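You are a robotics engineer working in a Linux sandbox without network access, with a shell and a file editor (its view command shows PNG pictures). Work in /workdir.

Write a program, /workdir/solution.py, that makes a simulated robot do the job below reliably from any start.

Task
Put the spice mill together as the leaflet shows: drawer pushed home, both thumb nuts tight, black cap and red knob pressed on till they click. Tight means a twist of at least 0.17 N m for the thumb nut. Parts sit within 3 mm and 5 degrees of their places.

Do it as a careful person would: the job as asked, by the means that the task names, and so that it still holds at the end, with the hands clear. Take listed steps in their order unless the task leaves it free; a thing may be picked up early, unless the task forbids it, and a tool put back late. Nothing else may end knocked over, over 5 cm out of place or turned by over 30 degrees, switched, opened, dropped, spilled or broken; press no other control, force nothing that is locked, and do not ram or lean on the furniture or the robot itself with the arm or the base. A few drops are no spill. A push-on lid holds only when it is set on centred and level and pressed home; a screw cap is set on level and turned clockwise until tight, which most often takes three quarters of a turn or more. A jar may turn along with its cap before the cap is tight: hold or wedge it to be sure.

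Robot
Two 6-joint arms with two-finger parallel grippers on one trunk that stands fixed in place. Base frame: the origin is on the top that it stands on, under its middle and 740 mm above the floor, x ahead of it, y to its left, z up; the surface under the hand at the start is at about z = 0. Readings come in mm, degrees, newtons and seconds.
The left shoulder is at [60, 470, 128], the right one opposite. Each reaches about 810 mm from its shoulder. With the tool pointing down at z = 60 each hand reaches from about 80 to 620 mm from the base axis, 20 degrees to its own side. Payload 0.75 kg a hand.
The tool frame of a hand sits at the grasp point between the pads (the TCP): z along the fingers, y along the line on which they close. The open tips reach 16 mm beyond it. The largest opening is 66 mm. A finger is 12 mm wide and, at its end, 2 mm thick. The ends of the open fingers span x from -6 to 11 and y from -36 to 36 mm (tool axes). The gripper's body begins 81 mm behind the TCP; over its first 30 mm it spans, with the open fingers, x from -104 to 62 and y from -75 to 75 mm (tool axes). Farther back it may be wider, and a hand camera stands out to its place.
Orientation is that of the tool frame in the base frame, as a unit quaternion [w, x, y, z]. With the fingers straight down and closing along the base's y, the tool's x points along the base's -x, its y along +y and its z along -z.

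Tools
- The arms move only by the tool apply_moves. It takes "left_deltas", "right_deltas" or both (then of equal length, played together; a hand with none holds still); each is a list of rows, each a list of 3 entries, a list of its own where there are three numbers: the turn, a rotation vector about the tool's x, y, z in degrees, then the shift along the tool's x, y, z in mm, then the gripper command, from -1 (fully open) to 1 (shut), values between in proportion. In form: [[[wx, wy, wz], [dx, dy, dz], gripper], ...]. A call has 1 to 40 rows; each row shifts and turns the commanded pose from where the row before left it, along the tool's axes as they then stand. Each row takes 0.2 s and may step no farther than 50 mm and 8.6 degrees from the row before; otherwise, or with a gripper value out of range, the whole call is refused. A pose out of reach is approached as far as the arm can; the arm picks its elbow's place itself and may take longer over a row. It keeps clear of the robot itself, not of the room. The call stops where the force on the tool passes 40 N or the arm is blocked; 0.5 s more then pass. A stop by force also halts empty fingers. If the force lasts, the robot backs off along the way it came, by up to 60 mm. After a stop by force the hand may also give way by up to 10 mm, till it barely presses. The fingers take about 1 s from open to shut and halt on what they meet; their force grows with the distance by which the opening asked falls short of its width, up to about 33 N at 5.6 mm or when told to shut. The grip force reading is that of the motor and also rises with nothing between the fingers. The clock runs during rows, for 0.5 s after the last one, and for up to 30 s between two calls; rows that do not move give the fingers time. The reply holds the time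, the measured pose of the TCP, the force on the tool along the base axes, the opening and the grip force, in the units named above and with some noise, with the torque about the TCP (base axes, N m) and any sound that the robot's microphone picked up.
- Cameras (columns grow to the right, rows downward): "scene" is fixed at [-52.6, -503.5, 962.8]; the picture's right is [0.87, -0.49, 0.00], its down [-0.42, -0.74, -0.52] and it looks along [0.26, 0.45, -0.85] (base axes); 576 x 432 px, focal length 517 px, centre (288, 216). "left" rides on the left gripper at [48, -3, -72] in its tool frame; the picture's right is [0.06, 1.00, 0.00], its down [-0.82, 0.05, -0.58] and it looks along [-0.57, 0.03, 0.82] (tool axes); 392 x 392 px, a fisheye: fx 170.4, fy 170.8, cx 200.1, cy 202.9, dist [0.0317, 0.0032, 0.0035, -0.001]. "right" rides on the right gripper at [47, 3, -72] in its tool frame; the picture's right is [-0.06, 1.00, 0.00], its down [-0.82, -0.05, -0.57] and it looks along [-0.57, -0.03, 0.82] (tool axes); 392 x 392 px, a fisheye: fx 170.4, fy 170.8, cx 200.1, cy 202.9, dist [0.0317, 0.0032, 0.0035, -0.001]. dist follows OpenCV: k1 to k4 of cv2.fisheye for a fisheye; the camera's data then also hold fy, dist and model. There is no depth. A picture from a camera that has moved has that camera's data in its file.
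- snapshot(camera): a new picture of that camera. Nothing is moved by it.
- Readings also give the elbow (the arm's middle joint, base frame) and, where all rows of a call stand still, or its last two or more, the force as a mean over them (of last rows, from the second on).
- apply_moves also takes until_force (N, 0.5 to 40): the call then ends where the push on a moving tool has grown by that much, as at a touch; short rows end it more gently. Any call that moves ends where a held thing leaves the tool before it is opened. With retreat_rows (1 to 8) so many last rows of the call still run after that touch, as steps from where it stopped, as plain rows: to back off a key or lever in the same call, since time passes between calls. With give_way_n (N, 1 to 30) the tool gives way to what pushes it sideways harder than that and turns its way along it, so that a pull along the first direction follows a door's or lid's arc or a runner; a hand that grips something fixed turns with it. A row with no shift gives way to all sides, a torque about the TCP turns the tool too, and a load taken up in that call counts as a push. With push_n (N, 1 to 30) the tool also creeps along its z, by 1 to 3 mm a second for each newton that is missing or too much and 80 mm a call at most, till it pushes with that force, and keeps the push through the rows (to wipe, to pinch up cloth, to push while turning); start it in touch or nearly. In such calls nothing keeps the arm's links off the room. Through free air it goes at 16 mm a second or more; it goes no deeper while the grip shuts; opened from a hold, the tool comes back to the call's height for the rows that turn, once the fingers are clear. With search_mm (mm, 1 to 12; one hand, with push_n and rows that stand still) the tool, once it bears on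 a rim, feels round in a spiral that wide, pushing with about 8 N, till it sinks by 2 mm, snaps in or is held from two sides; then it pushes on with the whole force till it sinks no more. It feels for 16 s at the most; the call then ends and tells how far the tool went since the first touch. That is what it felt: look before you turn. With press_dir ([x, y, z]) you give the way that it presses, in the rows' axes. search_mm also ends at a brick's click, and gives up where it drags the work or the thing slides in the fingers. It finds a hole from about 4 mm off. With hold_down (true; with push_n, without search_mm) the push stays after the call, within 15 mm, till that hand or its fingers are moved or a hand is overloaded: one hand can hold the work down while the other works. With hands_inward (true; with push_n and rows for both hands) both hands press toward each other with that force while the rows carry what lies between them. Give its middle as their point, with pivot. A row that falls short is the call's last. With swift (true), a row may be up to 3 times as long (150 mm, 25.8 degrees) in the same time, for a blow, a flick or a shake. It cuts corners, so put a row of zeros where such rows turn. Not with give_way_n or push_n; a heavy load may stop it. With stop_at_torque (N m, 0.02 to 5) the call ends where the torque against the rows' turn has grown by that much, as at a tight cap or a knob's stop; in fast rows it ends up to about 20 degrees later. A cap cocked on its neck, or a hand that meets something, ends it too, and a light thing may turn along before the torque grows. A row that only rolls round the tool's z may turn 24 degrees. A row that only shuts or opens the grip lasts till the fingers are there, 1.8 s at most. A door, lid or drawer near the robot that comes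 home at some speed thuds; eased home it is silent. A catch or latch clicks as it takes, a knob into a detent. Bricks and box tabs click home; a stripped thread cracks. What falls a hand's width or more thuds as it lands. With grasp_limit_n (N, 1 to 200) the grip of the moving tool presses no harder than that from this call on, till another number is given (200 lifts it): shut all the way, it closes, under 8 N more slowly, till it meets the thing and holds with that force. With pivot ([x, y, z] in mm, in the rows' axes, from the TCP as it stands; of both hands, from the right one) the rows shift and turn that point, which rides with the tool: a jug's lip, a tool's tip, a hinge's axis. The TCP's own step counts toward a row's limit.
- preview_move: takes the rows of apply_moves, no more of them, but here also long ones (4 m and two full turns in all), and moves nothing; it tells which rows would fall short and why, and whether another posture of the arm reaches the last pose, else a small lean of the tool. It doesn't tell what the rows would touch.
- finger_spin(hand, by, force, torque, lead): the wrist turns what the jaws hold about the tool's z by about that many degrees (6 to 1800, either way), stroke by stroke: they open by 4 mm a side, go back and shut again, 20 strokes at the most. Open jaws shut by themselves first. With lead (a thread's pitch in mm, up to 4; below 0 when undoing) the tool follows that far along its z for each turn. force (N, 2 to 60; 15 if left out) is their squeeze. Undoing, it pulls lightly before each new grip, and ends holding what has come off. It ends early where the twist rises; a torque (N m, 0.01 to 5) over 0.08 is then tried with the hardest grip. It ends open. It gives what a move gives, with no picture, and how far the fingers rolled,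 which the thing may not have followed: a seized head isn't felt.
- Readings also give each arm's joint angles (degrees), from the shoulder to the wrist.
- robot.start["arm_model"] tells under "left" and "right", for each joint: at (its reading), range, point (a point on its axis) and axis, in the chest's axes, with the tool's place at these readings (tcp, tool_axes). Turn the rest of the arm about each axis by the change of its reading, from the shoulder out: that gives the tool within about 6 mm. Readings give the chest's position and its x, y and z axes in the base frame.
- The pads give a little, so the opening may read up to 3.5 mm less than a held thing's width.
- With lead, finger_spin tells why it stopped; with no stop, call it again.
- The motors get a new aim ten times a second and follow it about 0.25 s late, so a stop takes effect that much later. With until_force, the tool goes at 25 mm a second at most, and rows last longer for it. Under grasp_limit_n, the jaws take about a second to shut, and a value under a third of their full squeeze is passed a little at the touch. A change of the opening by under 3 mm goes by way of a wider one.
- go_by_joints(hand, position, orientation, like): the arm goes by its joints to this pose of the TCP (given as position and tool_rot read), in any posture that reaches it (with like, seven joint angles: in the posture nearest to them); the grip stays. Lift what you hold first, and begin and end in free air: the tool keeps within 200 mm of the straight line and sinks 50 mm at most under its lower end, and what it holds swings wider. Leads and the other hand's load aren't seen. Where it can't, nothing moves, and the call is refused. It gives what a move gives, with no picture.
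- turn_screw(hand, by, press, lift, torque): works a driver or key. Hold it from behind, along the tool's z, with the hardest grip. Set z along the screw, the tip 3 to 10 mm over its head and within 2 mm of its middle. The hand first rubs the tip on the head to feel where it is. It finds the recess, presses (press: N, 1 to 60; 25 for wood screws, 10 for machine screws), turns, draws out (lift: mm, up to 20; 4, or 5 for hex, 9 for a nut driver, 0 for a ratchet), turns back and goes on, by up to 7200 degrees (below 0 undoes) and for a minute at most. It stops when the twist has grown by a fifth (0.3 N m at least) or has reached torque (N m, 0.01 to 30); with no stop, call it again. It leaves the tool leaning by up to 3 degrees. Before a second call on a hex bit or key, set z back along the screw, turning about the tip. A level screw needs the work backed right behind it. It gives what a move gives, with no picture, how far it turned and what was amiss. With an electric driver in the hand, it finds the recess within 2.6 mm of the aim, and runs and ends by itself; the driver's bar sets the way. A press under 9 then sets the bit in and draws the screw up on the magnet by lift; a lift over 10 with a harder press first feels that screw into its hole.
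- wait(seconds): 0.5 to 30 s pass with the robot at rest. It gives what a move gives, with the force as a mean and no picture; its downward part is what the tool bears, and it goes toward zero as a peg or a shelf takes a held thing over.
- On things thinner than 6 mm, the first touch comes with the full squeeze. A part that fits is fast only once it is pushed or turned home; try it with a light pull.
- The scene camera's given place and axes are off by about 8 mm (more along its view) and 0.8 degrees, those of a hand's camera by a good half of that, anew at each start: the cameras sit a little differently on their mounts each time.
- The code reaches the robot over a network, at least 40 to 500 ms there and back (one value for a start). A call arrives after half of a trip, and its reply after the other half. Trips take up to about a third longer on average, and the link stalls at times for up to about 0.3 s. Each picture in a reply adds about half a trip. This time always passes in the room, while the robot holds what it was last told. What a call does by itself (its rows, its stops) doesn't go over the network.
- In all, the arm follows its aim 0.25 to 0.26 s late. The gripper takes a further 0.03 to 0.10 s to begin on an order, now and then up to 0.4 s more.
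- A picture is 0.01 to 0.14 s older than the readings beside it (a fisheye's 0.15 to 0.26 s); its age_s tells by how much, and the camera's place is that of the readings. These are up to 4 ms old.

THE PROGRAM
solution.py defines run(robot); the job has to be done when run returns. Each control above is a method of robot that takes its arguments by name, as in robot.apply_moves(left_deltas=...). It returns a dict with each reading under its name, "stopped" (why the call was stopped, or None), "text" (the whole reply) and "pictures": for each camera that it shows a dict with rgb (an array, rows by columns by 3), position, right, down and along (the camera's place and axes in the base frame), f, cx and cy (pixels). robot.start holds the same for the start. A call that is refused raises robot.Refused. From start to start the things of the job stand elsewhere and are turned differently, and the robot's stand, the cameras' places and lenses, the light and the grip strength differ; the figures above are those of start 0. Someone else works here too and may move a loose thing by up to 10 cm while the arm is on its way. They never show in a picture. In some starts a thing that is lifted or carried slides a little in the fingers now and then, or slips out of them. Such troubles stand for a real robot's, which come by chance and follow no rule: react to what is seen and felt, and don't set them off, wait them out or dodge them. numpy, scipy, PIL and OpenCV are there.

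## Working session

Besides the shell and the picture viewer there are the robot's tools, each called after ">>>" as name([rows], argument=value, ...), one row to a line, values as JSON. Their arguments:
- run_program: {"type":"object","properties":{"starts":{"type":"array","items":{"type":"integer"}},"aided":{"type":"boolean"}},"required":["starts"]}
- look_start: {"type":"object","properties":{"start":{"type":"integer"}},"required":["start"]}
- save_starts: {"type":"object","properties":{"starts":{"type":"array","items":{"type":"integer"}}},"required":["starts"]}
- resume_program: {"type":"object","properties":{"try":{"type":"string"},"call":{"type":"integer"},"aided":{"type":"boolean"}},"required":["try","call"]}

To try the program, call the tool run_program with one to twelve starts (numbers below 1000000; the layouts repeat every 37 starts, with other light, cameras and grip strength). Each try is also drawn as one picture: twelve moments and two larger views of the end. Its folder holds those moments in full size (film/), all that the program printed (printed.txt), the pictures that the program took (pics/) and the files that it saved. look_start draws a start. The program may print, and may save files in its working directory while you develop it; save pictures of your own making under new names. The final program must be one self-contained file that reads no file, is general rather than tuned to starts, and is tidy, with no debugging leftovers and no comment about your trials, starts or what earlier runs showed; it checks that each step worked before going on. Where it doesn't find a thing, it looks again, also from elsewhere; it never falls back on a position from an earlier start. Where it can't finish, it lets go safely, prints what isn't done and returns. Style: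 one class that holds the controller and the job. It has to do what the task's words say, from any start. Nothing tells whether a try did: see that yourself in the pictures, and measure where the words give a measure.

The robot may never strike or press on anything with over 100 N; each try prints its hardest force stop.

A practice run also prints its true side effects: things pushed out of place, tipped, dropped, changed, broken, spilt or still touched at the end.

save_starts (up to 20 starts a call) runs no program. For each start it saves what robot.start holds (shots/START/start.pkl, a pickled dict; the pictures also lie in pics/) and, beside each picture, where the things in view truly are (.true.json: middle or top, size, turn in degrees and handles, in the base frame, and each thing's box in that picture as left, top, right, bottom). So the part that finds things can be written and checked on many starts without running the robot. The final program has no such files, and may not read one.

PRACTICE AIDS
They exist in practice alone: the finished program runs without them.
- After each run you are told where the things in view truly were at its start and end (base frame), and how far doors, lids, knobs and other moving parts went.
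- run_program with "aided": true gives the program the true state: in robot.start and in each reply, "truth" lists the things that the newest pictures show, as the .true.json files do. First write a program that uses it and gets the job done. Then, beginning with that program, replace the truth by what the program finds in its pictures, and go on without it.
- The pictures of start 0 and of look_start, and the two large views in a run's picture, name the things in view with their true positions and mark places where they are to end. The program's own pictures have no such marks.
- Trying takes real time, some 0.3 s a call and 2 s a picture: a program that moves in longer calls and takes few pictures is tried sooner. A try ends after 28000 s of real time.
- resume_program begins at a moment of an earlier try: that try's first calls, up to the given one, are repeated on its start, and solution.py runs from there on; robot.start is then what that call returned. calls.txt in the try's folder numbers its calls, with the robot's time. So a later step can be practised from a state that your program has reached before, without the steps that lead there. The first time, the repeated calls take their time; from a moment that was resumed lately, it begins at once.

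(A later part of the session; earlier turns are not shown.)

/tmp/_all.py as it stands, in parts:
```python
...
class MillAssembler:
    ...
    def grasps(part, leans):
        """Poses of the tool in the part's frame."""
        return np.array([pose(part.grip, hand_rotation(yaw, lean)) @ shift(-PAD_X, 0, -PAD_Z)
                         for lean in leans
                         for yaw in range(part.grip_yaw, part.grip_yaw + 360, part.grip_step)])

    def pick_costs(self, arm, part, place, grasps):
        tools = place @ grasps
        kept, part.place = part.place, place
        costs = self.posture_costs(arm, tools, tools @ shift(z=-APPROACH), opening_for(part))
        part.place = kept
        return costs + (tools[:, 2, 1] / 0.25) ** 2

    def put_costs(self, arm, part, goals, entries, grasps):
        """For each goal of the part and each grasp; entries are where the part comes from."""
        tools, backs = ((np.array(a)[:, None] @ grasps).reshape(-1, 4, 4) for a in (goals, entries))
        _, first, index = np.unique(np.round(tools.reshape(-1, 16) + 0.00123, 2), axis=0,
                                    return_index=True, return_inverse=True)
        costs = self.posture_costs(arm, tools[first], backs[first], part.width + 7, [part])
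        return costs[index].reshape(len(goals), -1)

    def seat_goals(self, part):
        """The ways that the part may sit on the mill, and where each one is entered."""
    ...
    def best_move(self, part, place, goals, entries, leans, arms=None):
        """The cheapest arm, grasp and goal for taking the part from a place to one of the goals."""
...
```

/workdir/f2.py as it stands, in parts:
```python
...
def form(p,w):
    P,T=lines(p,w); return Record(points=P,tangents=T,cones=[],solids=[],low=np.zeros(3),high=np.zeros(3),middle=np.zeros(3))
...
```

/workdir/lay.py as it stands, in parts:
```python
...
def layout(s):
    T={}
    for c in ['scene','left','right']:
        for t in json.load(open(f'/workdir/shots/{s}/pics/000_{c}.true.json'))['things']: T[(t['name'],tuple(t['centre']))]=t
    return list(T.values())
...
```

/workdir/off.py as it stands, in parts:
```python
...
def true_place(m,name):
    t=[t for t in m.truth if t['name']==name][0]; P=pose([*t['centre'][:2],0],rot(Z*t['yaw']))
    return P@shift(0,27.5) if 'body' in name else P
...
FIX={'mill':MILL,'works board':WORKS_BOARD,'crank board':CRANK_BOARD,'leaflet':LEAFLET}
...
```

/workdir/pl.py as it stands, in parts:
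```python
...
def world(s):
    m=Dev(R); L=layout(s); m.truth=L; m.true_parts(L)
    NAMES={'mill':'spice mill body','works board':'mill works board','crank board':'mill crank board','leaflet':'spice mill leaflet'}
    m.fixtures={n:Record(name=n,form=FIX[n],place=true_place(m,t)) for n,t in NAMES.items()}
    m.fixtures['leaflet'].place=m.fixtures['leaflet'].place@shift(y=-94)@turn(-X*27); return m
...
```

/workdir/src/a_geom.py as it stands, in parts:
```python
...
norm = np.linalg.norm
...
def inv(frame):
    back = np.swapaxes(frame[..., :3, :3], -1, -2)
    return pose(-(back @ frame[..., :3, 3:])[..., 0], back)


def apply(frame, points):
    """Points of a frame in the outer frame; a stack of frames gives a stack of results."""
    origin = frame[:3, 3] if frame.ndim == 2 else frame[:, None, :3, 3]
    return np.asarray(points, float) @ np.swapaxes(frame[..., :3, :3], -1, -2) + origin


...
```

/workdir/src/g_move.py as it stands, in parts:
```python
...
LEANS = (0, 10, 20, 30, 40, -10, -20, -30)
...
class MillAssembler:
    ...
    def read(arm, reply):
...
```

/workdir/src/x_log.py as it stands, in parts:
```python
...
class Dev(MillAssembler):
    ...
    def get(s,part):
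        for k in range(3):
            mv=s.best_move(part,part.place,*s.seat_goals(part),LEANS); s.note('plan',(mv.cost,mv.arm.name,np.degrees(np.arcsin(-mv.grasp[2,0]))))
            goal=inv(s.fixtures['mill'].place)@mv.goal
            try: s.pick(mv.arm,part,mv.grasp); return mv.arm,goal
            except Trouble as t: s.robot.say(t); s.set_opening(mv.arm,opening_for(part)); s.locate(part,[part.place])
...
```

```bash
cd /workdir && cat src/j_plan.py src/k_pick.py src/l_fit.py src/m_screw.py
```

```text
    # ------------------------------------------------------------ choosing a grasp

    def posture_costs(self, arm, tools, backs, width, but=(), room=0.2):
        """How awkward and how tight each pose of the tool is, with the way back from it."""
        costs, rows, joints = np.full(len(tools), np.inf), [], []
        for row in np.flatnonzero(tools[:, 2, 2] < -0.6):
            near = self.joints_for(arm, tools[row], 3.0)
            far = None if near is None else self.joints_for(arm, backs[row], 3.0)
            if far is not None and np.abs(far - near).max() < 60:
                rows.append(row)
                joints.append([near, (2 * near + far) / 3, far])
        if rows:
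            q = np.array(joints)
            gaps = self.clearance(arm, q.reshape(-1, 6), width, but).reshape(-1, 3).min(1)
            awkward = (np.maximum(q[..., 2] - 135, 0) / 12 + np.maximum(q[..., 4] - 108, 0) / 8
                       + np.maximum(25 - q[..., 4], 0) / 8 + np.maximum(48 - q[..., 2], 0) / 10
                       + np.maximum(np.abs(q[..., 5]) - 140, 0) / 20) ** 2
            tight = 0.5 * np.maximum(3.5 - gaps, 0) ** 2 + 0.05 * np.maximum(12 - gaps, 0)
            costs[rows] = np.where(gaps > room, awkward.max(1) + tight, np.inf)
        return costs + (np.degrees(np.arccos(np.clip(-tools[:, 2, 2], -1, 1))) / 25) ** 2

    @staticmethod
    def grasps(part, leans):
        """Poses of the tool in the part's frame."""
        return np.array([pose(part.grip, hand_rotation(yaw, lean)) @ shift(-PAD_X, 0, -PAD_Z)
                         for lean in leans
                         for yaw in range(part.grip_yaw, part.grip_yaw + 360, part.grip_step)])

    def pick_costs(self, arm, part, place, grasps):
        tools = place @ grasps
        kept, part.place = part.place, place
        costs = self.posture_costs(arm, tools, tools @ shift(z=-APPROACH), opening_for(part))
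        part.place = kept
        return costs + (tools[:, 2, 1] / 0.25) ** 2

    def put_costs(self, arm, part, goals, entries, grasps):
        """For each goal of the part and each grasp; entries are where the part comes from."""
        tools, backs = ((np.array(a)[:, None] @ grasps).reshape(-1, 4, 4) for a in (goals, entries))
        _, first, index = np.unique(np.round(tools.reshape(-1, 16) + 0.00123, 2), axis=0,
                                    return_index=True, return_inverse=True)
        costs = self.posture_costs(arm, tools[first], backs[first], part.width + 7, [part])
        return costs[index].reshape(len(goals), -1)

    def seat_goals(self, part):
        """The ways that the part may sit on the mill, and where each one is entered."""
        mill = self.fixtures['mill'].place
        if part.form is DRAWER:
            return ([mill @ part.seat @ shift(y=-DRAWER_LEFT_OUT)],
                    [mill @ part.seat @ shift(0, -DRAWER_ENTRY, 6)])
        goals = [mill @ part.seat @ turn(Z * yaw) for yaw in range(0, 360, part.period or 15)]
        return goals, [goal @ shift(z=part.stops[0] + 12) for goal in goals]

    def best_move(self, part, place, goals, entries, leans, arms=None):
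        """The cheapest arm, grasp and goal for taking the part from a place to one of the goals."""
        best = Record(cost=np.inf)
        for arm in arms or self.arms:
            grasps = self.grasps(part, leans)
            picks = self.pick_costs(arm, part, place, grasps)
            grasps, picks = grasps[np.isfinite(picks)], picks[np.isfinite(picks)]
            if len(picks):
                costs = self.put_costs(arm, part, goals, entries, grasps) + picks
                goal, grasp = np.unravel_index(costs.argmin(), costs.shape)
                if costs.min() < best.cost:
                    best = Record(cost=costs.min(), arm=arm, grasp=grasps[grasp], goal=goals[goal])
        return best

    # ------------------------------------------------------------ measuring close up

    def level(self, place):
        """The place with its tilt taken out."""
        return pose(place[:3, 3], rot(swing(place[:3, 2], Z)) @ place[:3, :3])

    def refit(self, part, views, spread, tilt):
        """Fits a part that lies on the table to pictures; says how well it fits."""
        form, place = part.form, part.place
        if spread > 2:
            sigma = np.array([spread, spread, 1.5, tilt, tilt, 4 * (part.period > 0)])
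            place, _ = self.home_in(views, form, place, sigma, 1.0 + spread / 3)
        backs = [inv(view.camera) for view in views]
        start = np.r_[apply(place, form.middle) - apply(part.place, form.middle),
                      rotvec(place @ inv(part.place))]
        found = fit_edges([(view, form, self.covers(view.camera)) for view in views],
                          lambda x: [back @ nudge(part.place, x, form.middle) for back in backs],
                          (3 * spread, 3 * spread, 1.5, tilt, tilt, 10), (3, 2, 1.5, 1.2, 1.2), start)
        part.place = nudge(part.place, found.x, form.middle)
        return found.score

    def fit_held(self, view, part, slack):
        """Measures how the part lies in the fingers; says how well it fits."""
        back, held = inv(view.arm.mount), part.held
        sigma = np.array([slack, 0.5, slack, 1.0, 1.5 * slack, 1.5])
        start = np.zeros(6)
        if slack > 1:
            seen = Record(**{**vars(view), 'camera': view.arm.mount})
            place, _ = self.home_in([seen], part.form, held, 0.7 * sigma, 2.5)
            start = np.r_[apply(place, part.grip) - apply(held, part.grip), rotvec(place @ inv(held))]
        found = fit_edges([(view, part.form, ())], lambda x: [back @ nudge(held, x, part.grip)],
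                          sigma, (3, 2, 1.5, 1.2, 1.2), start)
        part.held = nudge(held, found.x, part.grip)
        return found.score

    def move_mill(self, place):
        self.fixtures['mill'].place = place
        for part in self.parts:
            if part.seated:
                part.place = place @ part.sits

    def assembly(self, view, place):
        """The edges that a view shows of the mill at a place and of all that is on it."""
        things = [(MILL, pose())] + [(part.form, part.sits) for part in self.parts if part.seated]
        covers = [(form, inv(view.camera) @ place @ sits) for form, sits in things]
        held, points, tangents = view.arm.holding, [], []
        if held is not None:
            covers.append((held.form, inv(view.arm.mount) @ held.held))
        for k, (form, sits) in enumerate(things):
            found = visible_edges(view, form, covers[k][1], covers[:k] + covers[k + 1:])
            points.append(apply(sits, found[0]))
            tangents.append(found[1] @ sits[:3, :3].T)
        return wire(points, tangents, 100 * Z)

    def fit_mill(self, view, slack):
        """Measures where the mill lies as seen from this hand."""
        place, back = self.fixtures['mill'].place, inv(view.camera)

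        def fit(form, guess, spread):
            start = np.r_[apply(guess, form.middle) - apply(place, form.middle),
                          rotvec(guess @ inv(place))]
            found = fit_edges([(view, form, ())], lambda x: [back @ nudge(place, x, form.middle)],
                              spread * np.array([2, 2, 2, .5, .5, .7]), (4, 3, 2, 1.5, 1.2), start)
            return found.score, nudge(place, found.x, form.middle)

        edges = self.assembly(view, place)
        fits = [fit(edges, place, slack)]
        for spread in (3, 5, 8, 8, 12):
            if max(score for score, _ in fits) < 0.24 or spread <= slack:
                guess, _ = self.home_in([view], edges, place,
                                        spread * np.array([1, 1, .6, .15, .15, .25]), 1 + spread / 3)
                fits.append(fit(edges, guess, spread))
        score, guess = max(fits, key=lambda entry: entry[0])
        if norm(apply(guess, edges.middle) - apply(place, edges.middle)) > 2:
            score, guess = fit(self.assembly(view, guess), guess, max(slack, 5))
        if score < 0.17:
            raise Trouble('the mill is not where it was')
        self.move_mill(guess)
        return score

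    # ------------------------------------------------------------ picking up

    def check_on(self, arm, part, spread):
        """Measures a part that the hand is closing in on."""
        before = part.place
        score = self.refit(part, [self.look(arm)], spread, 1.0 if tilt_of(before) < 6 else 3.0)
        self.note('check', score, part)
        if score < (0.08 if part.form is SPINDLE else 0.12):
            part.place = before
            raise Trouble('the %s is no longer there' % part.name)

    def pick(self, arm, part, grasp):
        self.take_turn(arm)
        self.set_opening(arm, opening_for(part))
        self.travel(arm, part.place @ grasp @ shift(z=-APPROACH))
        self.check_on(arm, part, 5)
        for _ in range(3):
            tool = part.place @ grasp
            self.reach(arm, tool @ shift(z=-18), tool[:3, 2], 1.2)
            self.check_on(arm, part, 3)
            if norm(apply(inv(self.tool_at(arm)) @ part.place, part.grip)[:2] - (PAD_X, 0)) < 1.3:
                break
        self.close_in(arm, part.place @ grasp)
        self.check_on(arm, part, 2)
        held = inv(self.tool_at(arm)) @ part.place
        self.set_opening(arm, 0, grasp_limit_n=200)
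        self.note('shut', arm.width, part)
        if abs(arm.width - part.width) > 4:
            raise Trouble('the fingers missed the %s' % part.name)
        held[1, 3] -= apply(held, part.grip)[1]
        part.held, part.place, arm.holding = held, None, part
        self.glide(arm, shift(z=30) @ self.tool_at(arm), 10)
        self.note('held', self.fit_held(self.look(arm), part, 2.0), part)

    def release(self, arm, part):
        self.relax(arm)
        self.set_opening(arm, part.width + 9)
        part.place, arm.holding = self.tool_at(arm) @ part.held, None
        return part.place

    # ------------------------------------------------------------ fitting parts on

    def measure(self, arm, part, goal, slack=2.0):
        """Looks where the held part is; gives its pose against a goal in the mill's frame."""
        view = self.look(arm)
        a = self.fit_held(view, part, slack / 2)
        b = self.fit_mill(view, slack)
        miss = inv(self.fixtures['mill'].place @ goal) @ self.tool_at(arm) @ part.held
        self.note('measure', (a, b, miss[:3, 3], rotvec(miss)), part)
        return miss

    def align(self, arm, part, goal, within=0.6, onward=-Z):
        """Brings the held part to a place given in the mill's frame, checking by eye."""
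        mill = self.fixtures['mill']
        for _ in range(3):
            self.reach(arm, mill.place @ goal @ inv(part.held), onward, 1.2, part.held[:3, 3])
            miss = self.measure(arm, part, goal)
            if norm(miss[:2, 3]) < within and norm(rotvec(miss)) < 1.8:
                return

    def press(self, arm, force, steps=(pose(),) * 2, **options):
        """Pushes straight down."""
        reply = self.send(arm, steps, push_n=force,
                          press_dir=(-self.tool_at(arm)[2, :3]).tolist(), **options)
        self.relax(arm)
        return reply

    def lower(self, arm, part, goal):
        mill, goal = self.fixtures['mill'], goal @ shift(z=part.rest)
        for _ in range(3):
            self.go_on(arm, mill.place @ goal @ shift(z=-3) @ inv(part.held),
                       until_force=min(7 + 1.5 * norm(arm.force), 38))
            if self.measure(arm, part, goal)[2, 3] < 3:
                return
            self.press(arm, 8, search_mm=3)
            if self.measure(arm, part, goal)[2, 3] < 3:
                return
        raise Trouble('the %s does not go down' % part.name)

    def bring(self, arm, part, goal):
        mill = self.fixtures['mill']
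        self.travel(arm, mill.place @ goal @ shift(z=part.stops[0] + 14) @ inv(part.held))
        self.measure(arm, part, goal, 5)
        for stop in part.stops:
            self.align(arm, part, goal @ shift(z=stop + 3), 0.6 if part.width < 30 else 0.9)

    def inspect(self, view, part, goal):
        """Measures how a part that has been let go sits near its goal; says how well it fits."""
        part.seated = False
        self.fit_mill(view, 3)
        mill = self.fixtures['mill'].place
        back, item = inv(view.camera) @ mill, (view, part.form, self.covers(view.camera))
        found = max((fit_edges([item], lambda x: [back @ nudge(goal, x)], (1, 1, 4, 1.5, 1.5, 5),
                               (2, 1.5, 1.2, 1.2), (0, 0, z, 0, 0, 0)) for z in (0, 3, 6)),
                    key=lambda fit: fit.score - 0.006 * abs(fit.x[2]))
        part.sits, part.seated = nudge(goal, found.x), True
        self.move_mill(mill)
        self.note('inspect', (found.score, found.x), part)
        return found.score

    def leave(self, arm, part, goal):
        self.release(arm, part)
        self.glide(arm, shift(z=30) @ self.tool_at(arm), 10)
        return self.inspect(self.look(arm), part, goal)

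    # ------------------------------------------------------------ working on what is in place

    def stance_at(self, point, yaws, leans, opening, but, pads, sweep=0):
        """The arm and its pose in the mill's frame that put the pads best at a point of the mill;
        sweep is the roll that has to be free to either side."""
        mill = self.fixtures['mill'].place
        stances = [(yaw, lean) for lean in leans for yaw in yaws]
        tools = np.array([mill @ pose(point, hand_rotation(*stance)) @ shift(*-np.array(pads))
                          for stance in stances])
        options = []
        for arm in self.arms:
            costs = self.posture_costs(arm, tools, tools @ shift(z=-RUN_UP - 17), opening, but)
            for row in np.flatnonzero(np.isfinite(costs)):
                q = self.joints_for(arm, tools[row])
                rolled = q + np.outer(np.linspace(-sweep, sweep, 9), np.eye(6)[5])
                if np.abs(rolled[:, 5]).max() < 170:
                    gap = self.clearance(arm, rolled, opening, but).min() if sweep else 9
                    cost = (costs[row] + norm(q - arm.q) / 150 + 0.5 * max(6 - gap, 0) ** 2
                            + (sweep * stances[row][1] / 400) ** 2)
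                    options.append((cost, arm, tools[row]))
        if not options:
            raise Trouble('no hand gets at the mill there')
        _, arm, tool = min(options, key=lambda option: option[0])
        self.note('stance', (_, arm.name, (inv(mill) @ tool)[:3, 2], (inv(mill) @ tool)[:3, 0]))
        return arm, inv(mill) @ tool

    def straddle(self, arm, stance, opening):
        """Brings the open fingers down to a stance in the mill's frame, checking by eye."""
        mill = self.fixtures['mill']
        self.take_turn(arm)
        self.set_opening(arm, opening)
        self.travel(arm, mill.place @ stance @ shift(z=-RUN_UP - 17))
        self.fit_mill(self.look(arm), 5)
        for _ in range(3):
            self.reach(arm, mill.place @ stance @ shift(z=-17), (mill.place @ stance)[:3, 2], 1.0)
            self.fit_mill(self.look(arm), 2)
            miss = (inv(self.tool_at(arm)) @ mill.place @ stance)[:3, 3]
            self.note('straddle', miss)
            if norm(miss[:2]) < 1.2:
                break
        self.close_in(arm, mill.place @ stance)

    def roll(self, arm, opening, degrees, most, **options):
        """Sets the fingers, then turns the last joint alone."""
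        count = int(np.ceil(abs(degrees) / most + 1e-6))
        reply = self.send(arm, [opening] + [turn(Z * degrees / count)] * count, **options)
        arm.aim = arm.q if reply['stopped'] else arm.aim + degrees * np.eye(6)[5]
        return reply

    def screw_down(self, nut):
        """Runs a nut down its stud with a light grip, and tightens it with a hard one."""
        arm, stance = self.stance_at(apply(nut.seat, 13.5 * Z), range(0, 360, 10), range(0, 17, 2),
                                     NUT_GAP, [nut], (1.5, 0, 10.5), STROKE / 2)
        self.straddle(arm, stance, NUT_GAP)
        mill, first = self.fixtures['mill'], arm.q[5] - STROKE / 2
        for _ in range(32):
            self.roll(arm, NUT_GAP, first - arm.q[5], 24)
            reply = self.roll(arm, 0, STROKE, 22, stop_at_torque=0.12, grasp_limit_n=12)
            drift = (inv(mill.place @ stance) @ self.tool_at(arm))[:3, 3]
            self.note('stroke', (arm.q[5] - first, arm.width, drift, arm.torque))
            if norm(drift) > 6 or abs(arm.width - nut.width) > 4:
                raise Trouble('the fingers came off the %s' % nut.name)
            if reply['stopped']:
                self.relax(arm)
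                self.roll(arm, NUT_GAP, first + STROKE / 2 - arm.q[5], 24)
                self.inspect(self.look(arm), nut, nut.seat)
                if nut.sits[2, 3] - nut.seat[2, 3] < 2:
                    break
        else:
            raise Trouble('the %s does not run down' % nut.name)
        reply = self.roll(arm, 0, 24, 2, stop_at_torque=0.28, grasp_limit_n=200)
        twist = -arm.torque @ self.tool_at(arm)[:3, 2]
        self.note('tight', (twist, arm.width, arm.q[5] - first))
        self.relax(arm)
        self.set_opening(arm, NUT_GAP)
        self.glide(arm, self.tool_at(arm) @ shift(z=-30), 10)
        if not reply['stopped'] and twist < 0.25:
            raise Trouble('the %s does not get tight' % nut.name)

    def pinch(self, point, yaws, opening, but):
        """Shuts the fingers round a point of the mill, which centres and squares what is there."""
        arm, stance = self.stance_at(point, yaws, LEANS, opening, but, (PAD_X, 0, PAD_Z))
        self.straddle(arm, stance, opening)
        self.set_opening(arm, 0)
        self.note('pinched', (arm.width, arm.force))
        self.set_opening(arm, opening)
        self.glide(arm, self.tool_at(arm) @ shift(z=-30), 10)
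        return self.look(arm)
```

```bash
cd /workdir && cat src/x_log.py src/x6.py src/x8.py; cat n.sh cl.py sh.py pl.py lay.py off.py; ls
```

```text
import time,pickle,os,glob,copy
np.set_printoptions(precision=2,suppress=True,linewidth=200)
class Logger:
    def __init__(s,robot):
        s.r=robot; s.start=robot.start; s.Refused=robot.Refused; s.calls=[]; s.log=[]; s.last=robot.start; s.tag=''; s.notes=[]; s.truth=robot.start.get('truth'); s.base=0; s.f=open('notes.txt','w')
    def __getattr__(s,name):
        def call(**kw):
            t=time.time(); r=getattr(s.r,name)(**kw)
            lean={k:v for k,v in r.items() if k not in('pictures','truth')}
            s.calls.append((name,kw,lean,time.time()-t,s.tag))
            if name=='snapshot':
                s.log.append(dict(cam=kw['camera'],tag=s.tag,pic=r['pictures'][kw['camera']],truth=r.get('truth'),read={k:v for k,v in s.last.items() if k not in('pictures','truth')},call=len(s.calls)))
                s.truth=r.get('truth')
            elif 't' in r:
                s.last=r
                opts={k:v for k,v in kw.items() if 'deltas' not in k and name!='go_by_joints'}
                if r.get('stopped') or set(opts)-{'grasp_limit_n'} or any(w in r['text'].lower() for w in('sound','heard','click','thud')):
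                    s.say('   call',s.base+len(s.calls),name,opts,'STOP',r.get('stopped'),'|',' / '.join(l for l in r['text'].split('\n') if not l.startswith(('left_','right_','chest','t:'))))
            return r
        return call
    def say(s,*a): print(*a,file=s.f,flush=True)
    def save(s): pickle.dump(dict(log=s.log,calls=s.calls,start=dict(s.start),notes=s.notes,base=s.base),open('log.pkl','wb'))
TRUE={'drawer':'mill drawer','ring burr':'ring burr','spindle':'burr spindle','hopper':'copper hopper','bridge':'mill bridge','thumb nut':'thumb nut','spacer':'spacer collar','crank':'mill crank','red knob':'crank knob','black cap':'spindle cap'}
FORMS={k:v for k,v in globals().items() if isinstance(v,Record) and hasattr(v,'solids')}
class P(pickle.Pickler):
    def persistent_id(s,o):
        if isinstance(o,Logger): return 'robot'
        if isinstance(o,Record):
            for k,v in FORMS.items():
                if v is o: return k
class U(pickle.Unpickler):
    def persistent_load(s,k): return s.robot if k=='robot' else FORMS[k]
def rel_truth(truth,name):
    if not truth: return ''
    mill=[t for t in truth if 'body' in t['name']]
    if not mill: return ''
    M=pose([*mill[0]['centre'][:2],0],rot(Z*mill[0]['yaw']))@shift(0,27.5)
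    return ' '.join(f"true{apply(inv(M),t['centre']).round(1)} y{wrap(t['yaw']-mill[0]['yaw']):.0f} t{t['tilt']}" for t in truth if t['name']==TRUE[name] and norm(apply(inv(M),t['centre'])[:2])<170)
def off_truth(truth,part):
    ts=[t for t in truth or [] if t['name']==TRUE[part.name]]
    if not ts: return ''
    c=apply(part.place,part.form.middle); t=min(ts,key=lambda t:norm(c-t['centre']))
    return f" err{(c-t['centre']).round()} T{t['tilt']}"+(f" y{wrap(heading(part.place[:3,0])-t['yaw'],part.period):.0f}" if part.period else '')
class Dev(MillAssembler):
    def note(s,what,value,part=None,place=None):
        if place is not None:
            kept,part.place=part.place,place; s.note(what,value,part); part.place=kept; return
        lg=s.robot; f=lambda v: ' '.join(map(f,v)) if isinstance(v,tuple) else ('%.2f'%v if isinstance(v,float) else str(v))
        o=f'{lg.base+len(lg.calls)} p{len(lg.log)-1} {lg.last["t"]:.0f}s {part.name if part else ""} {what} {f(value)}'
        if part is not None:
            if part.place is not None and not part.seated and part.held is None: o+=f' @{apply(part.place,part.form.middle).round(1)} t{tilt_of(part.place):.1f}'+off_truth(lg.truth,part)
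            elif part.held is not None and part.place is None: o+=f' held{apply(part.held,part.grip).round(1)} ax{np.degrees(part.held[:2,2]).round(1)} '+rel_truth(lg.truth,part.name)
            else: o+=' '+rel_truth(lg.truth,part.name)
        lg.say(o)
        if lg.log:
            arm=s.arms[lg.log[-1]['cam']=='right']
            if lg.log[-1]['call']==len(lg.calls):
                cam=s.tool_at(arm)@arm.mount; key=lambda form:[k for k,v in FORMS.items() if v is form][0]
                lg.log[-1]['shapes']=[(key(t.form),inv(cam)@t.place) for t in s.parts+[s.fixtures['mill']] if t.place is not None]+([(key(arm.holding.form),inv(arm.mount)@arm.holding.held)] if arm.holding else [])
                lg.log[-1].update(mount=arm.mount,camera=cam,tag=what)
    def checkpoint(s,name):
        views,s.views=s.views,[]
        with open(f'ck_{name}.pkl','wb') as f: P(f).dump((vars(s),s.robot.base+len(s.robot.calls)))
        s.views=views; s.robot.say('CHECKPOINT',name,s.robot.base+len(s.robot.calls))
    @classmethod
    def restore(cls,lg,run,name):
        with open(glob.glob(f'/workdir/runs/{run}/ck_{name}.pkl')[0],'rb') as f: u=U(f); u.robot=lg; d,lg.base=u.load()
        m=cls.__new__(cls); vars(m).update(d)
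        for a in m.arms: a.mirror=np.array([-a.side,1,1,-a.side,1,-a.side])
        for p,q in zip(m.parts,part_list()): vars(p).update({k:v for k,v in vars(q).items() if k not in('place','held','seated')})
        return m
    def true_parts(s,truth):
        for name,tn in TRUE.items():
            ts=[t for t in truth if t['name']==tn]
            for part,t in zip([p for p in s.parts if p.name==name],ts):
                part.place=pose(t['centre'],rot(Z*t['yaw']))@shift(*-part.form.middle)
    def get(s,part):
        for k in range(3):
            mv=s.best_move(part,part.place,*s.seat_goals(part),LEANS); s.note('plan',(mv.cost,mv.arm.name,np.degrees(np.arcsin(-mv.grasp[2,0]))))
            goal=inv(s.fixtures['mill'].place)@mv.goal
            try: s.pick(mv.arm,part,mv.grasp); return mv.arm,goal
            except Trouble as t: s.robot.say(t); s.set_opening(mv.arm,opening_for(part)); s.locate(part,[part.place])
def guarded(f):
    def run(robot):
        import traceback
        lg=Logger(robot)
        try: f(lg)
        except Exception: lg.say(traceback.format_exc()[-700:])
        finally: lg.save()
    return run


@guarded
def run(lg):
    m=Dev.restore(lg,'030_start0','9b'); mill=m.fixtures['mill']; arm=m.arms[1]; part=m.parts[9]; goal=part.seat
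    def cr(): lg.say('   crank',rel_truth(lg.truth,'crank'),'knob',rel_truth(lg.truth,'red knob'),'cap',rel_truth(lg.truth,'black cap'))
    for k in (9,10):
        part=m.parts[k]
        if k==10: part.seat=m.level(m.parts[8].sits)@shift(CRANK_THROW,0,4); arm,goal=m.get(part); m.bring(arm,part,goal)
        m.go_on(arm,mill.place@goal@shift(z=-3)@inv(part.held)); m.measure(arm,part,goal); cr()
        for f in (8,13,18,24,30):
            r=m.press(arm,f,[pose()]*12); lg.say(r['t'],r[arm.name+'_wrist_force']); m.measure(arm,part,goal); cr()
            if r.get('heard'): break
        m.leave(arm,part,goal); cr(); m.inspect(m.look(arm),m.parts[8],m.parts[8].seat)
        m.checkpoint(str(k))


@guarded
def run(lg):
    m=Dev(lg); m.survey(); m.find_parts(); m.checkpoint('0')
#!/bin/bash
# n.sh RUN [start] : notes without noise
cat /workdir/runs/$(printf %03d ${1%%.*})_start${2:-*}/notes.txt | grep -v '  reach' | sed -E 's/\| (left|right) joints allow[^/]*//; s/ \/ stopped in row.*//; s/; the commanded pose.*got//; s/; the commanded pose is now the measured one//; s/the force on the tool changed by as much as was asked/FORCE/; s/STOP None//; s/apply_moves //; s/, .press_dir.: \[[^]]*\]//; s/stopped in row ([0-9]+) \((left|right) hand\)/r\1/; s/  +/ /g' | grep -vE "^ call [0-9]+ \{[^}]*\} *$" | cut -c1-${W:-210}
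"""cl.py RUN first last : readings of calls"""
from mont import *
d=load(sys.argv[1]); a,b=int(sys.argv[2]),int(sys.argv[3])
for i,(n,kw,r,t,tag) in enumerate(d['calls'],1+d['base']):
    if a<=i<=b and 't' in r:
        s='left' if 'left_deltas' in kw else 'right'
        print(i,r['t'],s[0],len(kw.get(s+'_deltas',[])),np.delete(r[s+'_joint angles'],2).tolist(),r[s+'_position'],r[s+'_width'],r[s+'_wrist_force'],r[s+'_wrist_torque'],(r['stopped'] or '')[:50])
"""sh.py RUN idxs [size] [cols] [crop] : logged pictures with the fitted outlines"""
from off import *
d=load(sys.argv[1]); idx=eval(sys.argv[2]); size=int(sys.argv[3]) if sys.argv[3:] else 500; cols=int(sys.argv[4]) if sys.argv[4:] else 3
crop=eval(sys.argv[5]) if sys.argv[5:] else (60,50,340,330); ims=[]
for i in idx:
    l=d['log'][i]; v=prepare(l['pic'])
    sh=[(globals()[k],p) for k,p in l.get('shapes',[]) if norm(p[:3,3])<330 and p[2,3]>0] if not sys.argv[6:] else []
    im=draw(v,sh,crop=crop,size=size); cv2.putText(im,f"{i} {l['tag']}",(3,14),0,.5,(0,255,255)); ims.append(im)
mont(ims,cols)
from lay import *
class R: start=pickle.load(open('shots/0/start.pkl','rb'))
def world(s):
    m=Dev(R); L=layout(s); m.truth=L; m.true_parts(L)
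    NAMES={'mill':'spice mill body','works board':'mill works board','crank board':'mill crank board','leaflet':'spice mill leaflet'}
    m.fixtures={n:Record(name=n,form=FIX[n],place=true_place(m,t)) for n,t in NAMES.items()}
    m.fixtures['leaflet'].place=m.fixtures['leaflet'].place@shift(y=-94)@turn(-X*27); return m
if __name__=='__main__':
  for s in map(int,sys.argv[1:]):
    m=world(s); o=f'{s}:'; t=time.time()
    for p in m.parts:
        if p.place is None: o+=' ?'; continue
        mv=m.best_move(p,p.place,*m.seat_goals(p),LEANS)
        o+=f' {p.name[:3]} '+(f'{mv.arm.name[0]}{mv.cost:.1f}/{np.degrees(np.arcsin(-mv.grasp[2,0])):.0f}' if np.isfinite(mv.cost) else '--')
        p.seated=True; p.sits=p.seat; m.move_mill(m.fixtures['mill'].place)
    print(o,'%.1fs'%(time.time()-t))
from off import *
def layout(s):
    T={}
    for c in ['scene','left','right']:
        for t in json.load(open(f'/workdir/shots/{s}/pics/000_{c}.true.json'))['things']: T[(t['name'],tuple(t['centre']))]=t
    return list(T.values())
if __name__=='__main__':
  for s in range(37):
    L=layout(s); t=[t for t in L if 'body' in t['name']][0]; P=pose([*t['centre'][:2],0],rot(Z*t['yaw']))@shift(0,27.5)
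    o=f"{s:2d} ({P[0,3]:.0f},{P[1,3]:.0f}) y{t['yaw']:.0f}"
    for sd in (1,-1):
        v=P[:3,3]-(60,470*sd,0); d=apply(P,(0,-85,0))-(60,470*sd,0); o+=f" | {norm(v):.0f} dir{wrap(heading(v)-t['yaw']):.0f} porch{norm(d):.0f}"
    print(o,len(L))
"""offline replay helpers"""
import glob,pickle,sys,time,json
from mont import mont,load
src=''.join(open(f).read() for f in sorted(glob.glob('/workdir/src/[a-w]_*.py')))
open('/tmp/_all.py','w').write(src); exec(compile(src,'/tmp/_all.py','exec'))
np.set_printoptions(precision=2,suppress=True,linewidth=200)
class Replay:
    def __init__(s,d): s.start=d['start']; s.d=d
    def snapshot(s,camera): return {'pictures':{camera:s.l['pic']}}
def view_of(m,l):
    arm=m.arms[l['cam']=='right']; m.read(arm,l['read']); m.robot.l=l; v=m.look(arm); v.l=l; v.tag=l['tag']; return v
def offline(run):
    d=load(run); m=MillAssembler(Replay(d)); m.d=d
    for arm in m.arms:
        vs=[]
        for p,w in [(d['start']['pictures'][arm.name],d['start'][arm.name+'_width'])]+[(l['pic'],l['read'][arm.name+'_width']) for l in d['log'] if l['cam']==arm.name and l['tag']=='fing']:
            v=prepare(p); v.width=w; vs.append(v)
        arm.mount,sc=find_mount(vs,arm.mount)
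    m.views=[view_of(m,l) for l in d['log'] if l['tag']=='survey']
    T={}
    for t in d['start']['truth']+[t for l in d['log'] if l['tag']=='survey' for t in l['truth'] or []]: T[t['name'],round(t['centre'][0]/30) if t['name']=='thumb nut' else 0,round(t['centre'][1]/30) if t['name']=='thumb nut' else 0]=t
    m.truth=list(T.values()); return m
def true_place(m,name):
    t=[t for t in m.truth if t['name']==name][0]; P=pose([*t['centre'][:2],0],rot(Z*t['yaw']))
    return P@shift(0,27.5) if 'body' in name else P
def draw(view,shapes,sc=4,crop=None,pad=8,size=None):
    pts=[project(view.lens,apply(pl,visible_edges(view,f,pl,[(a,b) for a,b in shapes if b is not pl])[0])) for f,pl in shapes]
    if crop is None:
        a=np.vstack(pts) if sum(map(len,pts)) else np.array([[0,0],[391,391.]]); lo=np.maximum(a.min(0)-pad,0).astype(int); hi=np.minimum(a.max(0)+pad,view.rgb.shape[1::-1]).astype(int); crop=(*lo,*hi)
    if size: sc=size/max(crop[2]-crop[0],crop[3]-crop[1])
    im=(view.rgb[crop[1]:crop[3],crop[0]:crop[2],::-1]**.8*255).astype(np.uint8); im=cv2.resize(im,None,fx=sc,fy=sc,interpolation=cv2.INTER_CUBIC)
    for k,p in enumerate(pts):
        for u in (p-crop[:2]+0.5)*sc-0.5: cv2.circle(im,(int(u[0]*16),int(u[1]*16)),12,[(0,255,0),(255,255,0),(255,0,255),(0,255,255)][k%4],-1,cv2.LINE_AA,4)
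    return im
STARTS=(2,5,9,10,13,15,19,23,25,26,27,32)
FIX={'mill':MILL,'works board':WORKS_BOARD,'crank board':CRANK_BOARD,'leaflet':LEAFLET}
def calibrated(s):
    m=offline(f'9.{s}'); arms,fx=pickle.load(open(f'/tmp/cal{s}.pkl','rb'))
    for a,(o,b,g,mt) in zip(m.arms,arms): a.offsets,a.base,a.grey,a.mount=o,b,g,mt
    m.fixtures={n:Record(name=n,form=FIX[n],place=p) for n,p in fx.items()}
    for v in m.views: v.camera=m.tool_at(v.arm,v.q)@v.arm.mount
    return m
KINDS=['mill drawer','ring burr','burr spindle','copper hopper','mill bridge','thumb nut','spacer collar','mill crank','crank knob','spindle cap']
exec(open('/workdir/src/x_log.py').read().replace("open('notes.txt','w')","None"))
def restored(run,name,logrun=None):
    d=load(logrun or int(run[:3])); m=Dev.restore(Replay(d),run,name); m.d=d; return m
def logged_view(m,i):
    l=m.d['log'][i]; arm=m.arms[l['cam']=='right']; m.read(arm,l['read']); m.robot.l=l; v=m.look(arm); v.l=l; return v
__pycache__
c1.py
c2.py
cl.py
cov.py
d1.py
d2.py
d3.py
d4.py
d5.py
d6.py
d7.py
d8.py
d9.py
dev.py
e1.pkl
e1.py
e2.py
f1.py
f2.py
fake.py
fm.py
fr.py
fr2.py
h1.py
h2.py
h3.py
lay.py
m1.pkl
m1.py
mk.sh
mm.py
mont.py
n.sh
off.py
p1.py
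p2.py
pics
pl.py
prof.py
r1.py
runs
sh.py
sh2.py
shots
solution.py
src
start0
tab.py
v
w1.py
w2.py
w3.py
z.py
```

View /workdir/start0/pics/000_scene.png

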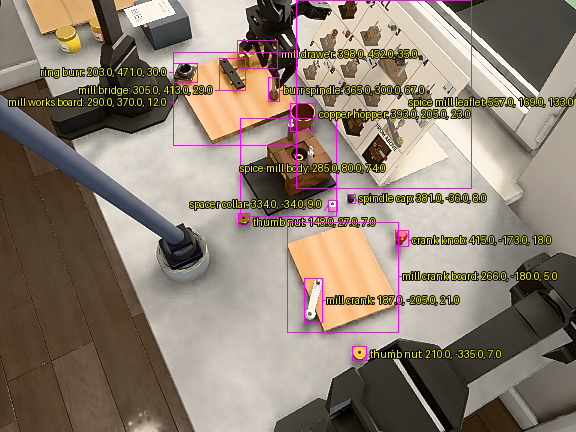

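```bash
cd /workdir && python3 lay.py && python3 -c "
from lay import *
for t in layout(0): print(t['name'],t['centre'],t.get('size'),t['yaw'],t.get('tilt'))
" && ls runs | tail -20 && cat runs/030_start0/printed.txt | head -30
```

```text
 0 (312,80) y-90 | 465 dir33 porch424 | 605 dir155 porch575 15
 1 (259,78) y94 | 439 dir-157 porch479 | 583 dir-24 porch622 15
 2 (340,40) y43 | 513 dir-100 porch597 | 582 dir18 porch561 15
 3 (322,11) y151 | 528 dir149 porch490 | 548 dir-90 porch633 15
 4 (367,-71) y-166 | 622 dir106 porch540 | 503 dir-142 porch560 15
 5 (173,106) y81 | 381 dir-154 porch425 | 587 dir-2 porch596 15
 6 (273,37) y-10 | 482 dir-54 porch553 | 550 dir77 porch467 15
 7 (242,-25) y49 | 527 dir-119 porch603 | 481 dir19 porch461 15
 8 (351,9) y-100 | 545 dir42 porch492 | 561 dir159 porch536 15
 9 (424,43) y-87 | 561 dir38 porch514 | 630 dir142 porch581 15
10 (331,-9) y179 | 551 dir120 porch479 | 534 dir-119 porch610 15
11 (375,19) y-65 | 550 dir10 porch542 | 581 dir122 porch511 15
12 (283,119) y87 | 415 dir-145 porch470 | 630 dir-18 porch661 15
13 (272,-36) y144 | 549 dir149 porch510 | 483 dir-80 porch567 15
14 (354,-46) y-106 | 594 dir46 porch536 | 517 dir161 porch496 15
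15 (312,17) y-12 | 518 dir-49 porch585 | 548 dir75 porch467 16
16 (259,79) y-96 | 439 dir33 porch399 | 584 dir166 porch570 15
17 (234,39) y-14 | 465 dir-54 porch536 | 538 dir85 porch453 15
18 (375,143) y-94 | 454 dir48 porch395 | 689 dir157 porch661 16
19 (322,62) y-91 | 486 dir34 porch444 | 593 dir155 porch562 15
20 (419,135) y-101 | 491 dir58 porch422 | 703 dir160 porch679 15
21 (291,-81) y-101 | 598 dir34 porch555 | 452 dir160 porch431 15
22 (320,59) y-73 | 486 dir15 porch471 | 590 dir137 porch535 15
23 (390,14) y-108 | 563 dir54 porch497 | 585 dir164 porch567 15
24 (345,21) y156 | 532 dir146 porch490 | 568 dir-96 porch652 15
25 (234,-20) y-102 | 520 dir32 porch481 | 483 dir171 porch477 15
26 (359,87) y95 | 486 dir-147 porch537 | 632 dir-33 porch682 15
27 (253,73) y-55 | 441 dir-9 porch463 | 576 dir125 porch509 15
28 (256,44) y-90 | 469 dir25 porch440 | 550 dir159 porch526 15
29 (282,60) y-11 | 466 dir-51 porch535 | 575 dir78 porch492 15
30 (352,72) y-58 | 494 dir4 porch495 | 615 dir120 porch543 15
31 (307,32) y162 | 503 dir137 porch450 | 559 dir-98 porch643 15
32 (359,-18) y177 | 572 dir124 porch505 | 541 dir-120 porch616 16
33 (327,43) y144 | 504 dir158 porch478 | 578 dir-81 porch662 15
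34 (348,47) y-105 | 512 dir49 porch451 | 591 dir166 porch577 15
35 (286,31) y-160 | 494 dir97 porch410 | 550 dir-134 porch614 15
36 (247,8) y150 | 498 dir142 porch451 | 514 dir-81 porch598 15
spice mill body [285.0, 80.0, 74.0] [140.0, 175.0, 148.0] -90.0 0
mill drawer [398.0, 452.0, 35.0] [59.0, 111.0, 36.0] -89.0 0
ring burr [203.0, 471.0, 30.0] [48.0, 48.0, 26.0] 139.0 0
burr spindle [365.0, 300.0, 67.0] [26.0, 26.0, 121.0] -90.0 0
copper hopper [393.0, 205.0, 23.0] [58.0, 58.0, 46.0] -131.0 0
mill bridge [305.0, 413.0, 29.0] [108.0, 22.0, 8.0] -90.0 0
spacer collar [334.0, -34.0, 9.0] [18.0, 18.0, 18.0] -78.0 0
mill crank [187.0, -205.0, 21.0] [90.0, 21.0, 21.0] 46.0 0
thumb nut [148.0, 27.0, 7.0] [25.0, 25.0, 14.0] -177.0 0
thumb nut [210.0, -335.0, 7.0] [25.0, 25.0, 14.0] -109.0 0
spindle cap [381.0, -36.0, 8.0] [16.0, 16.0, 16.0] -38.0 0
crank knob [415.0, -173.0, 18.0] [25.0, 24.0, 36.0] -148.0 0
spice mill leaflet [557.0, 169.0, 133.0] [420.0, 193.0, 265.0] -91.0 0
mill works board [290.0, 370.0, 12.0] [240.0, 230.0, 24.0] -90.0 0
mill crank board [266.0, -180.0, 5.0] [200.0, 160.0, 10.0] -98.0 0
019_start0
020_start10
020_start13
020_start14
020_start19
020_start2
020_start23
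020_start25
020_start5
021_start0
022_start0
023_start0
024_start0
025_start0
026_start0
027_start0
028_start0
029_start0
030_start0
031_start0
```

```bash
cd /workdir && cat > q1.py <<'EOF'
from pl import *
for s in range(37):
    m=world(s); M=inv(m.fixtures['mill'].place); o=f'{s}:'
    for t in m.parts[1:]+[m.fixtures[k] for k in ('works board','crank board','leaflet')]:
        if t.place is None: o+=' ?'+t.name; continue
        p=apply(M@t.place,t.form.points); k=(np.abs(p[:,0])<45)&(p[:,1]>-200)&(p[:,1]<-50)&(p[:,2]>9)
        if k.any(): o+=f' [{t.name} x{np.abs(p[k,0]).min():.0f} y{p[k,1].max():.0f} z{p[k,2].max():.0f}]'
    a=apply(inv(M),(0,-180,0)); 
    if norm(a[:2])<110: o+=f' pole{norm(a[:2]):.0f}'
    d=m.parts[0]
    for step in (180,360):
        d.grip_step=step; mv=m.best_move(d,d.place,*m.seat_goals(d),LEANS)
        o+=' | '+(f'{mv.arm.name[0]}{mv.cost:.1f}/{np.degrees(np.arcsin(-mv.grasp[2,0])):.0f}' if np.isfinite(mv.cost) else '--')
    for arm in m.arms:
        g=m.grasps(d,LEANS); o+=f' {arm.name[0]}put{m.put_costs(arm,d,*m.seat_goals(d),g).min():.1f} pick{m.pick_costs(arm,d,d.place,g).min():.1f}'
    print(o)
EOF
python3 q1.py
```

```text
0: [thumb nut x41 y-155 z14] | l0.7/10 | l0.7/10 lput0.2 pick0.3 rput0.3 pickinf
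1: | l2.0/10 | l2.0/10 lput0.2 pick0.5 rputinf pickinf
2: | -- | -- lputinf pick0.6 rput0.2 pickinf
3: [works board x18 y-155 z17] | l2.2/10 | l2.2/10 lput0.2 pick0.5 rputinf pickinf
4: [hopper x0 y-168 z46] | l0.8/10 | l0.8/10 lput0.2 pick0.4 rput7.4 pick2.6
5: | l0.9/-10 | l1.0/10 lput0.2 pick0.4 rputinf pickinf
6: [crank board x3 y-185 z10] | -- | -- lput8.9 pickinf rput0.2 pickinf
7: | -- | -- lputinf pick0.4 rput0.2 pick4.6
8: | l0.7/-10 | l0.8/10 lput0.2 pick0.4 rput0.2 pick3.0
9: | l0.7/10 | l0.7/10 lput0.2 pick0.3 rput0.3 pick5.6
10: [works board x1 y-198 z17] | l0.7/10 | l0.7/10 lput0.2 pick0.3 rputinf pickinf
11: | -- | -- lput0.2 pickinf rput0.2 pickinf
12: | l2.6/10 | l2.6/10 lput0.2 pick1.8 rputinf pickinf
13: | l2.8/10 | l2.8/10 lput0.2 pick0.9 rputinf pickinf
14: | l0.7/-10 | l0.8/10 lput0.2 pick0.5 rput0.2 pickinfTraceback (most recent call last):
  File "/workdir/q1.py", line 3, in <module>
    m=world(s); M=inv(m.fixtures['mill'].place); o=f'{s}:'
  File "/workdir/pl.py", line 6, in world
    m.fixtures={n:Record(name=n,form=FIX[n],place=true_place(m,t)) for n,t in NAMES.items()}
                                                  ~~~~~~~~~~^^^^^
  File "/workdir/off.py", line 24, in true_place
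    t=[t for t in m.truth if t['name']==name][0]; P=pose([*t['centre'][:2],0],rot(Z*t['yaw']))
      ~~~~~~~~~~~~~~~~~~~~~~~~~~~~~~~~~~~~~~~^^^
IndexError: list index out of range
```

```bash
cd /workdir && cat >> pl.py <<'EOF'
EOF
python3 - <<'EOF'
import re
s=open('/workdir/pl.py').read()
s=s.replace("m.fixtures={n:Record(name=n,form=FIX[n],place=true_place(m,t)) for n,t in NAMES.items()}","""have={t['name'] for t in L}
    if 'mill works board' not in have: L.append(dict(name='mill works board',centre=[290,370,12],yaw=-90))
    if 'mill crank board' not in have: L.append(dict(name='mill crank board',centre=[266,-180,5],yaw=-90))
    m.fixtures={n:Record(name=n,form=FIX[n],place=true_place(m,t)) for n,t in NAMES.items()}""")
open('/workdir/pl.py','w').write(s)
EOF
sed -i 's/for s in range(37):/for s in range(15,37):/' q1.py && python3 q1.py; python3 -c "
from lay import *
for s in range(37):
  for t in layout(s):
    if 'drawer' in t['name']: print(s,t['centre'],t['size'],t['yaw'],t.get('tilt'),end=' | ')
"
```

```text
0 [398.0, 452.0, 35.0] [59.0, 111.0, 36.0] -89.0 0 | 1 [138.0, 248.0, 26.0] [59.0, 111.0, 36.0] -143.0 18 | 2 [228.0, 265.0, 34.0] [59.0, 111.0, 36.0] 69.0 16 | 3 [205.0, 299.0, 35.0] [59.0, 111.0, 36.0] -117.0 0 | 4 [190.0, 139.0, 26.0] [59.0, 111.0, 36.0] -69.0 13 | 5 [202.0, 270.0, 35.0] [59.0, 111.0, 36.0] -76.0 0 | 6 [304.0, 167.0, 18.0] [59.0, 111.0, 36.0] 93.0 0 | 7 [190.0, 188.0, 31.0] [59.0, 111.0, 36.0] 149.0 17 | 8 [290.0, 182.0, 30.0] [59.0, 111.0, 36.0] -42.0 15 | 9 [231.0, 181.0, 35.0] [59.0, 111.0, 36.0] -174.0 0 | 10 [212.0, 182.0, 29.0] [59.0, 111.0, 36.0] -158.0 27 | 11 [225.0, 165.0, 18.0] [59.0, 111.0, 36.0] 88.0 0 | 12 [242.0, 274.0, 35.0] [59.0, 111.0, 36.0] 26.0 0 | 13 [254.0, 419.0, 33.0] [59.0, 111.0, 36.0] -144.0 18 | 14 [143.0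, 254.0, 28.0] [59.0, 111.0, 36.0] 71.0 10 | 15 [472.0, 376.0, 32.0] [59.0, 111.0, 36.0] 129.0 18 | 16 [153.0, 254.0, 35.0] [59.0, 111.0, 36.0] 120.0 0 | 17 [262.0, 190.0, 18.0] [59.0, 111.0, 36.0] 59.0 0 | 18 [255.0, 469.0, 35.0] [59.0, 111.0, 36.0] -88.0 0 | 19 [262.0, 224.0, 30.0] [59.0, 111.0, 36.0] -138.0 12 | 20 [200.0, 6.0, 18.0] [59.0, 111.0, 36.0] -118.0 0 | 21 [303.0, 122.0, 29.0] [59.0, 111.0, 36.0] 42.0 13 | 22 [267.0, 353.0, 35.0] [59.0, 111.0, 36.0] 15.0 0 | 23 [203.0, 227.0, 30.0] [59.0, 111.0, 36.0] 130.0 12 | 24 [223.0, 267.0, 28.0] [59.0, 111.0, 36.0] -30.0 14 | 25 [316.0, 162.0, 29.0] [59.0, 111.0, 36.0] 98.0 25 | 26 [297.0, 250.0, 35.0] [59.0, 111.0, 36.0] -90.0 0 | 27 [237.0, 225.0, 27.0] [59.0, 111.0, 36.0] 91.0 20 | 28 [212.0, 260.0, 35.0] [59.0, 111.0, 36.0] 142.0 0 | 29 [145.0, 236.0, 26.0] [59.0, 111.0, 36.0] -170.0 17 | 30 [275.0, 287.0, 35.0] [59.0, 111.0, 36.0] -1.0 0 | 31 [290.0, 466.0, 29.0] [59.0, 111.0, 36.0] 0.0 12 | 32 [137.0, 246.0, 27.0] [59.0, 111.0, 36.0] -125.0 20 | 33 [368.0, 225.0, 28.0] [59.0, 111.0, 36.0] 93.0 22 | 34 [225.0, 282.0, 35.0] [59.0, 111.0, 36.0] -152.0 0 | 35 [192.0, 275.0, 31.0] [59.0, 111.0, 36.0] -125.0 16 | 36 [274.0, 356.0, 35.0] [59.0, 111.0, 36.0] -12.0 0 | Traceback (most recent call last):
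  File "/workdir/q1.py", line 3, in <module>
    m=world(s); M=inv(m.fixtures['mill'].place); o=f'{s}:'
  File "/workdir/pl.py", line 9, in world
    m.fixtures={n:Record(name=n,form=FIX[n],place=true_place(m,t)) for n,t in NAMES.items()}
                                                  ~~~~~~~~~~^^^^^
  File "/workdir/off.py", line 24, in true_place
    t=[t for t in m.truth if t['name']==name][0]; P=pose([*t['centre'][:2],0],rot(Z*t['yaw']))
      ~~~~~~~~~~~~~~~~~~~~~~~~~~~~~~~~~~~~~~~^^^
IndexError: list index out of range
```

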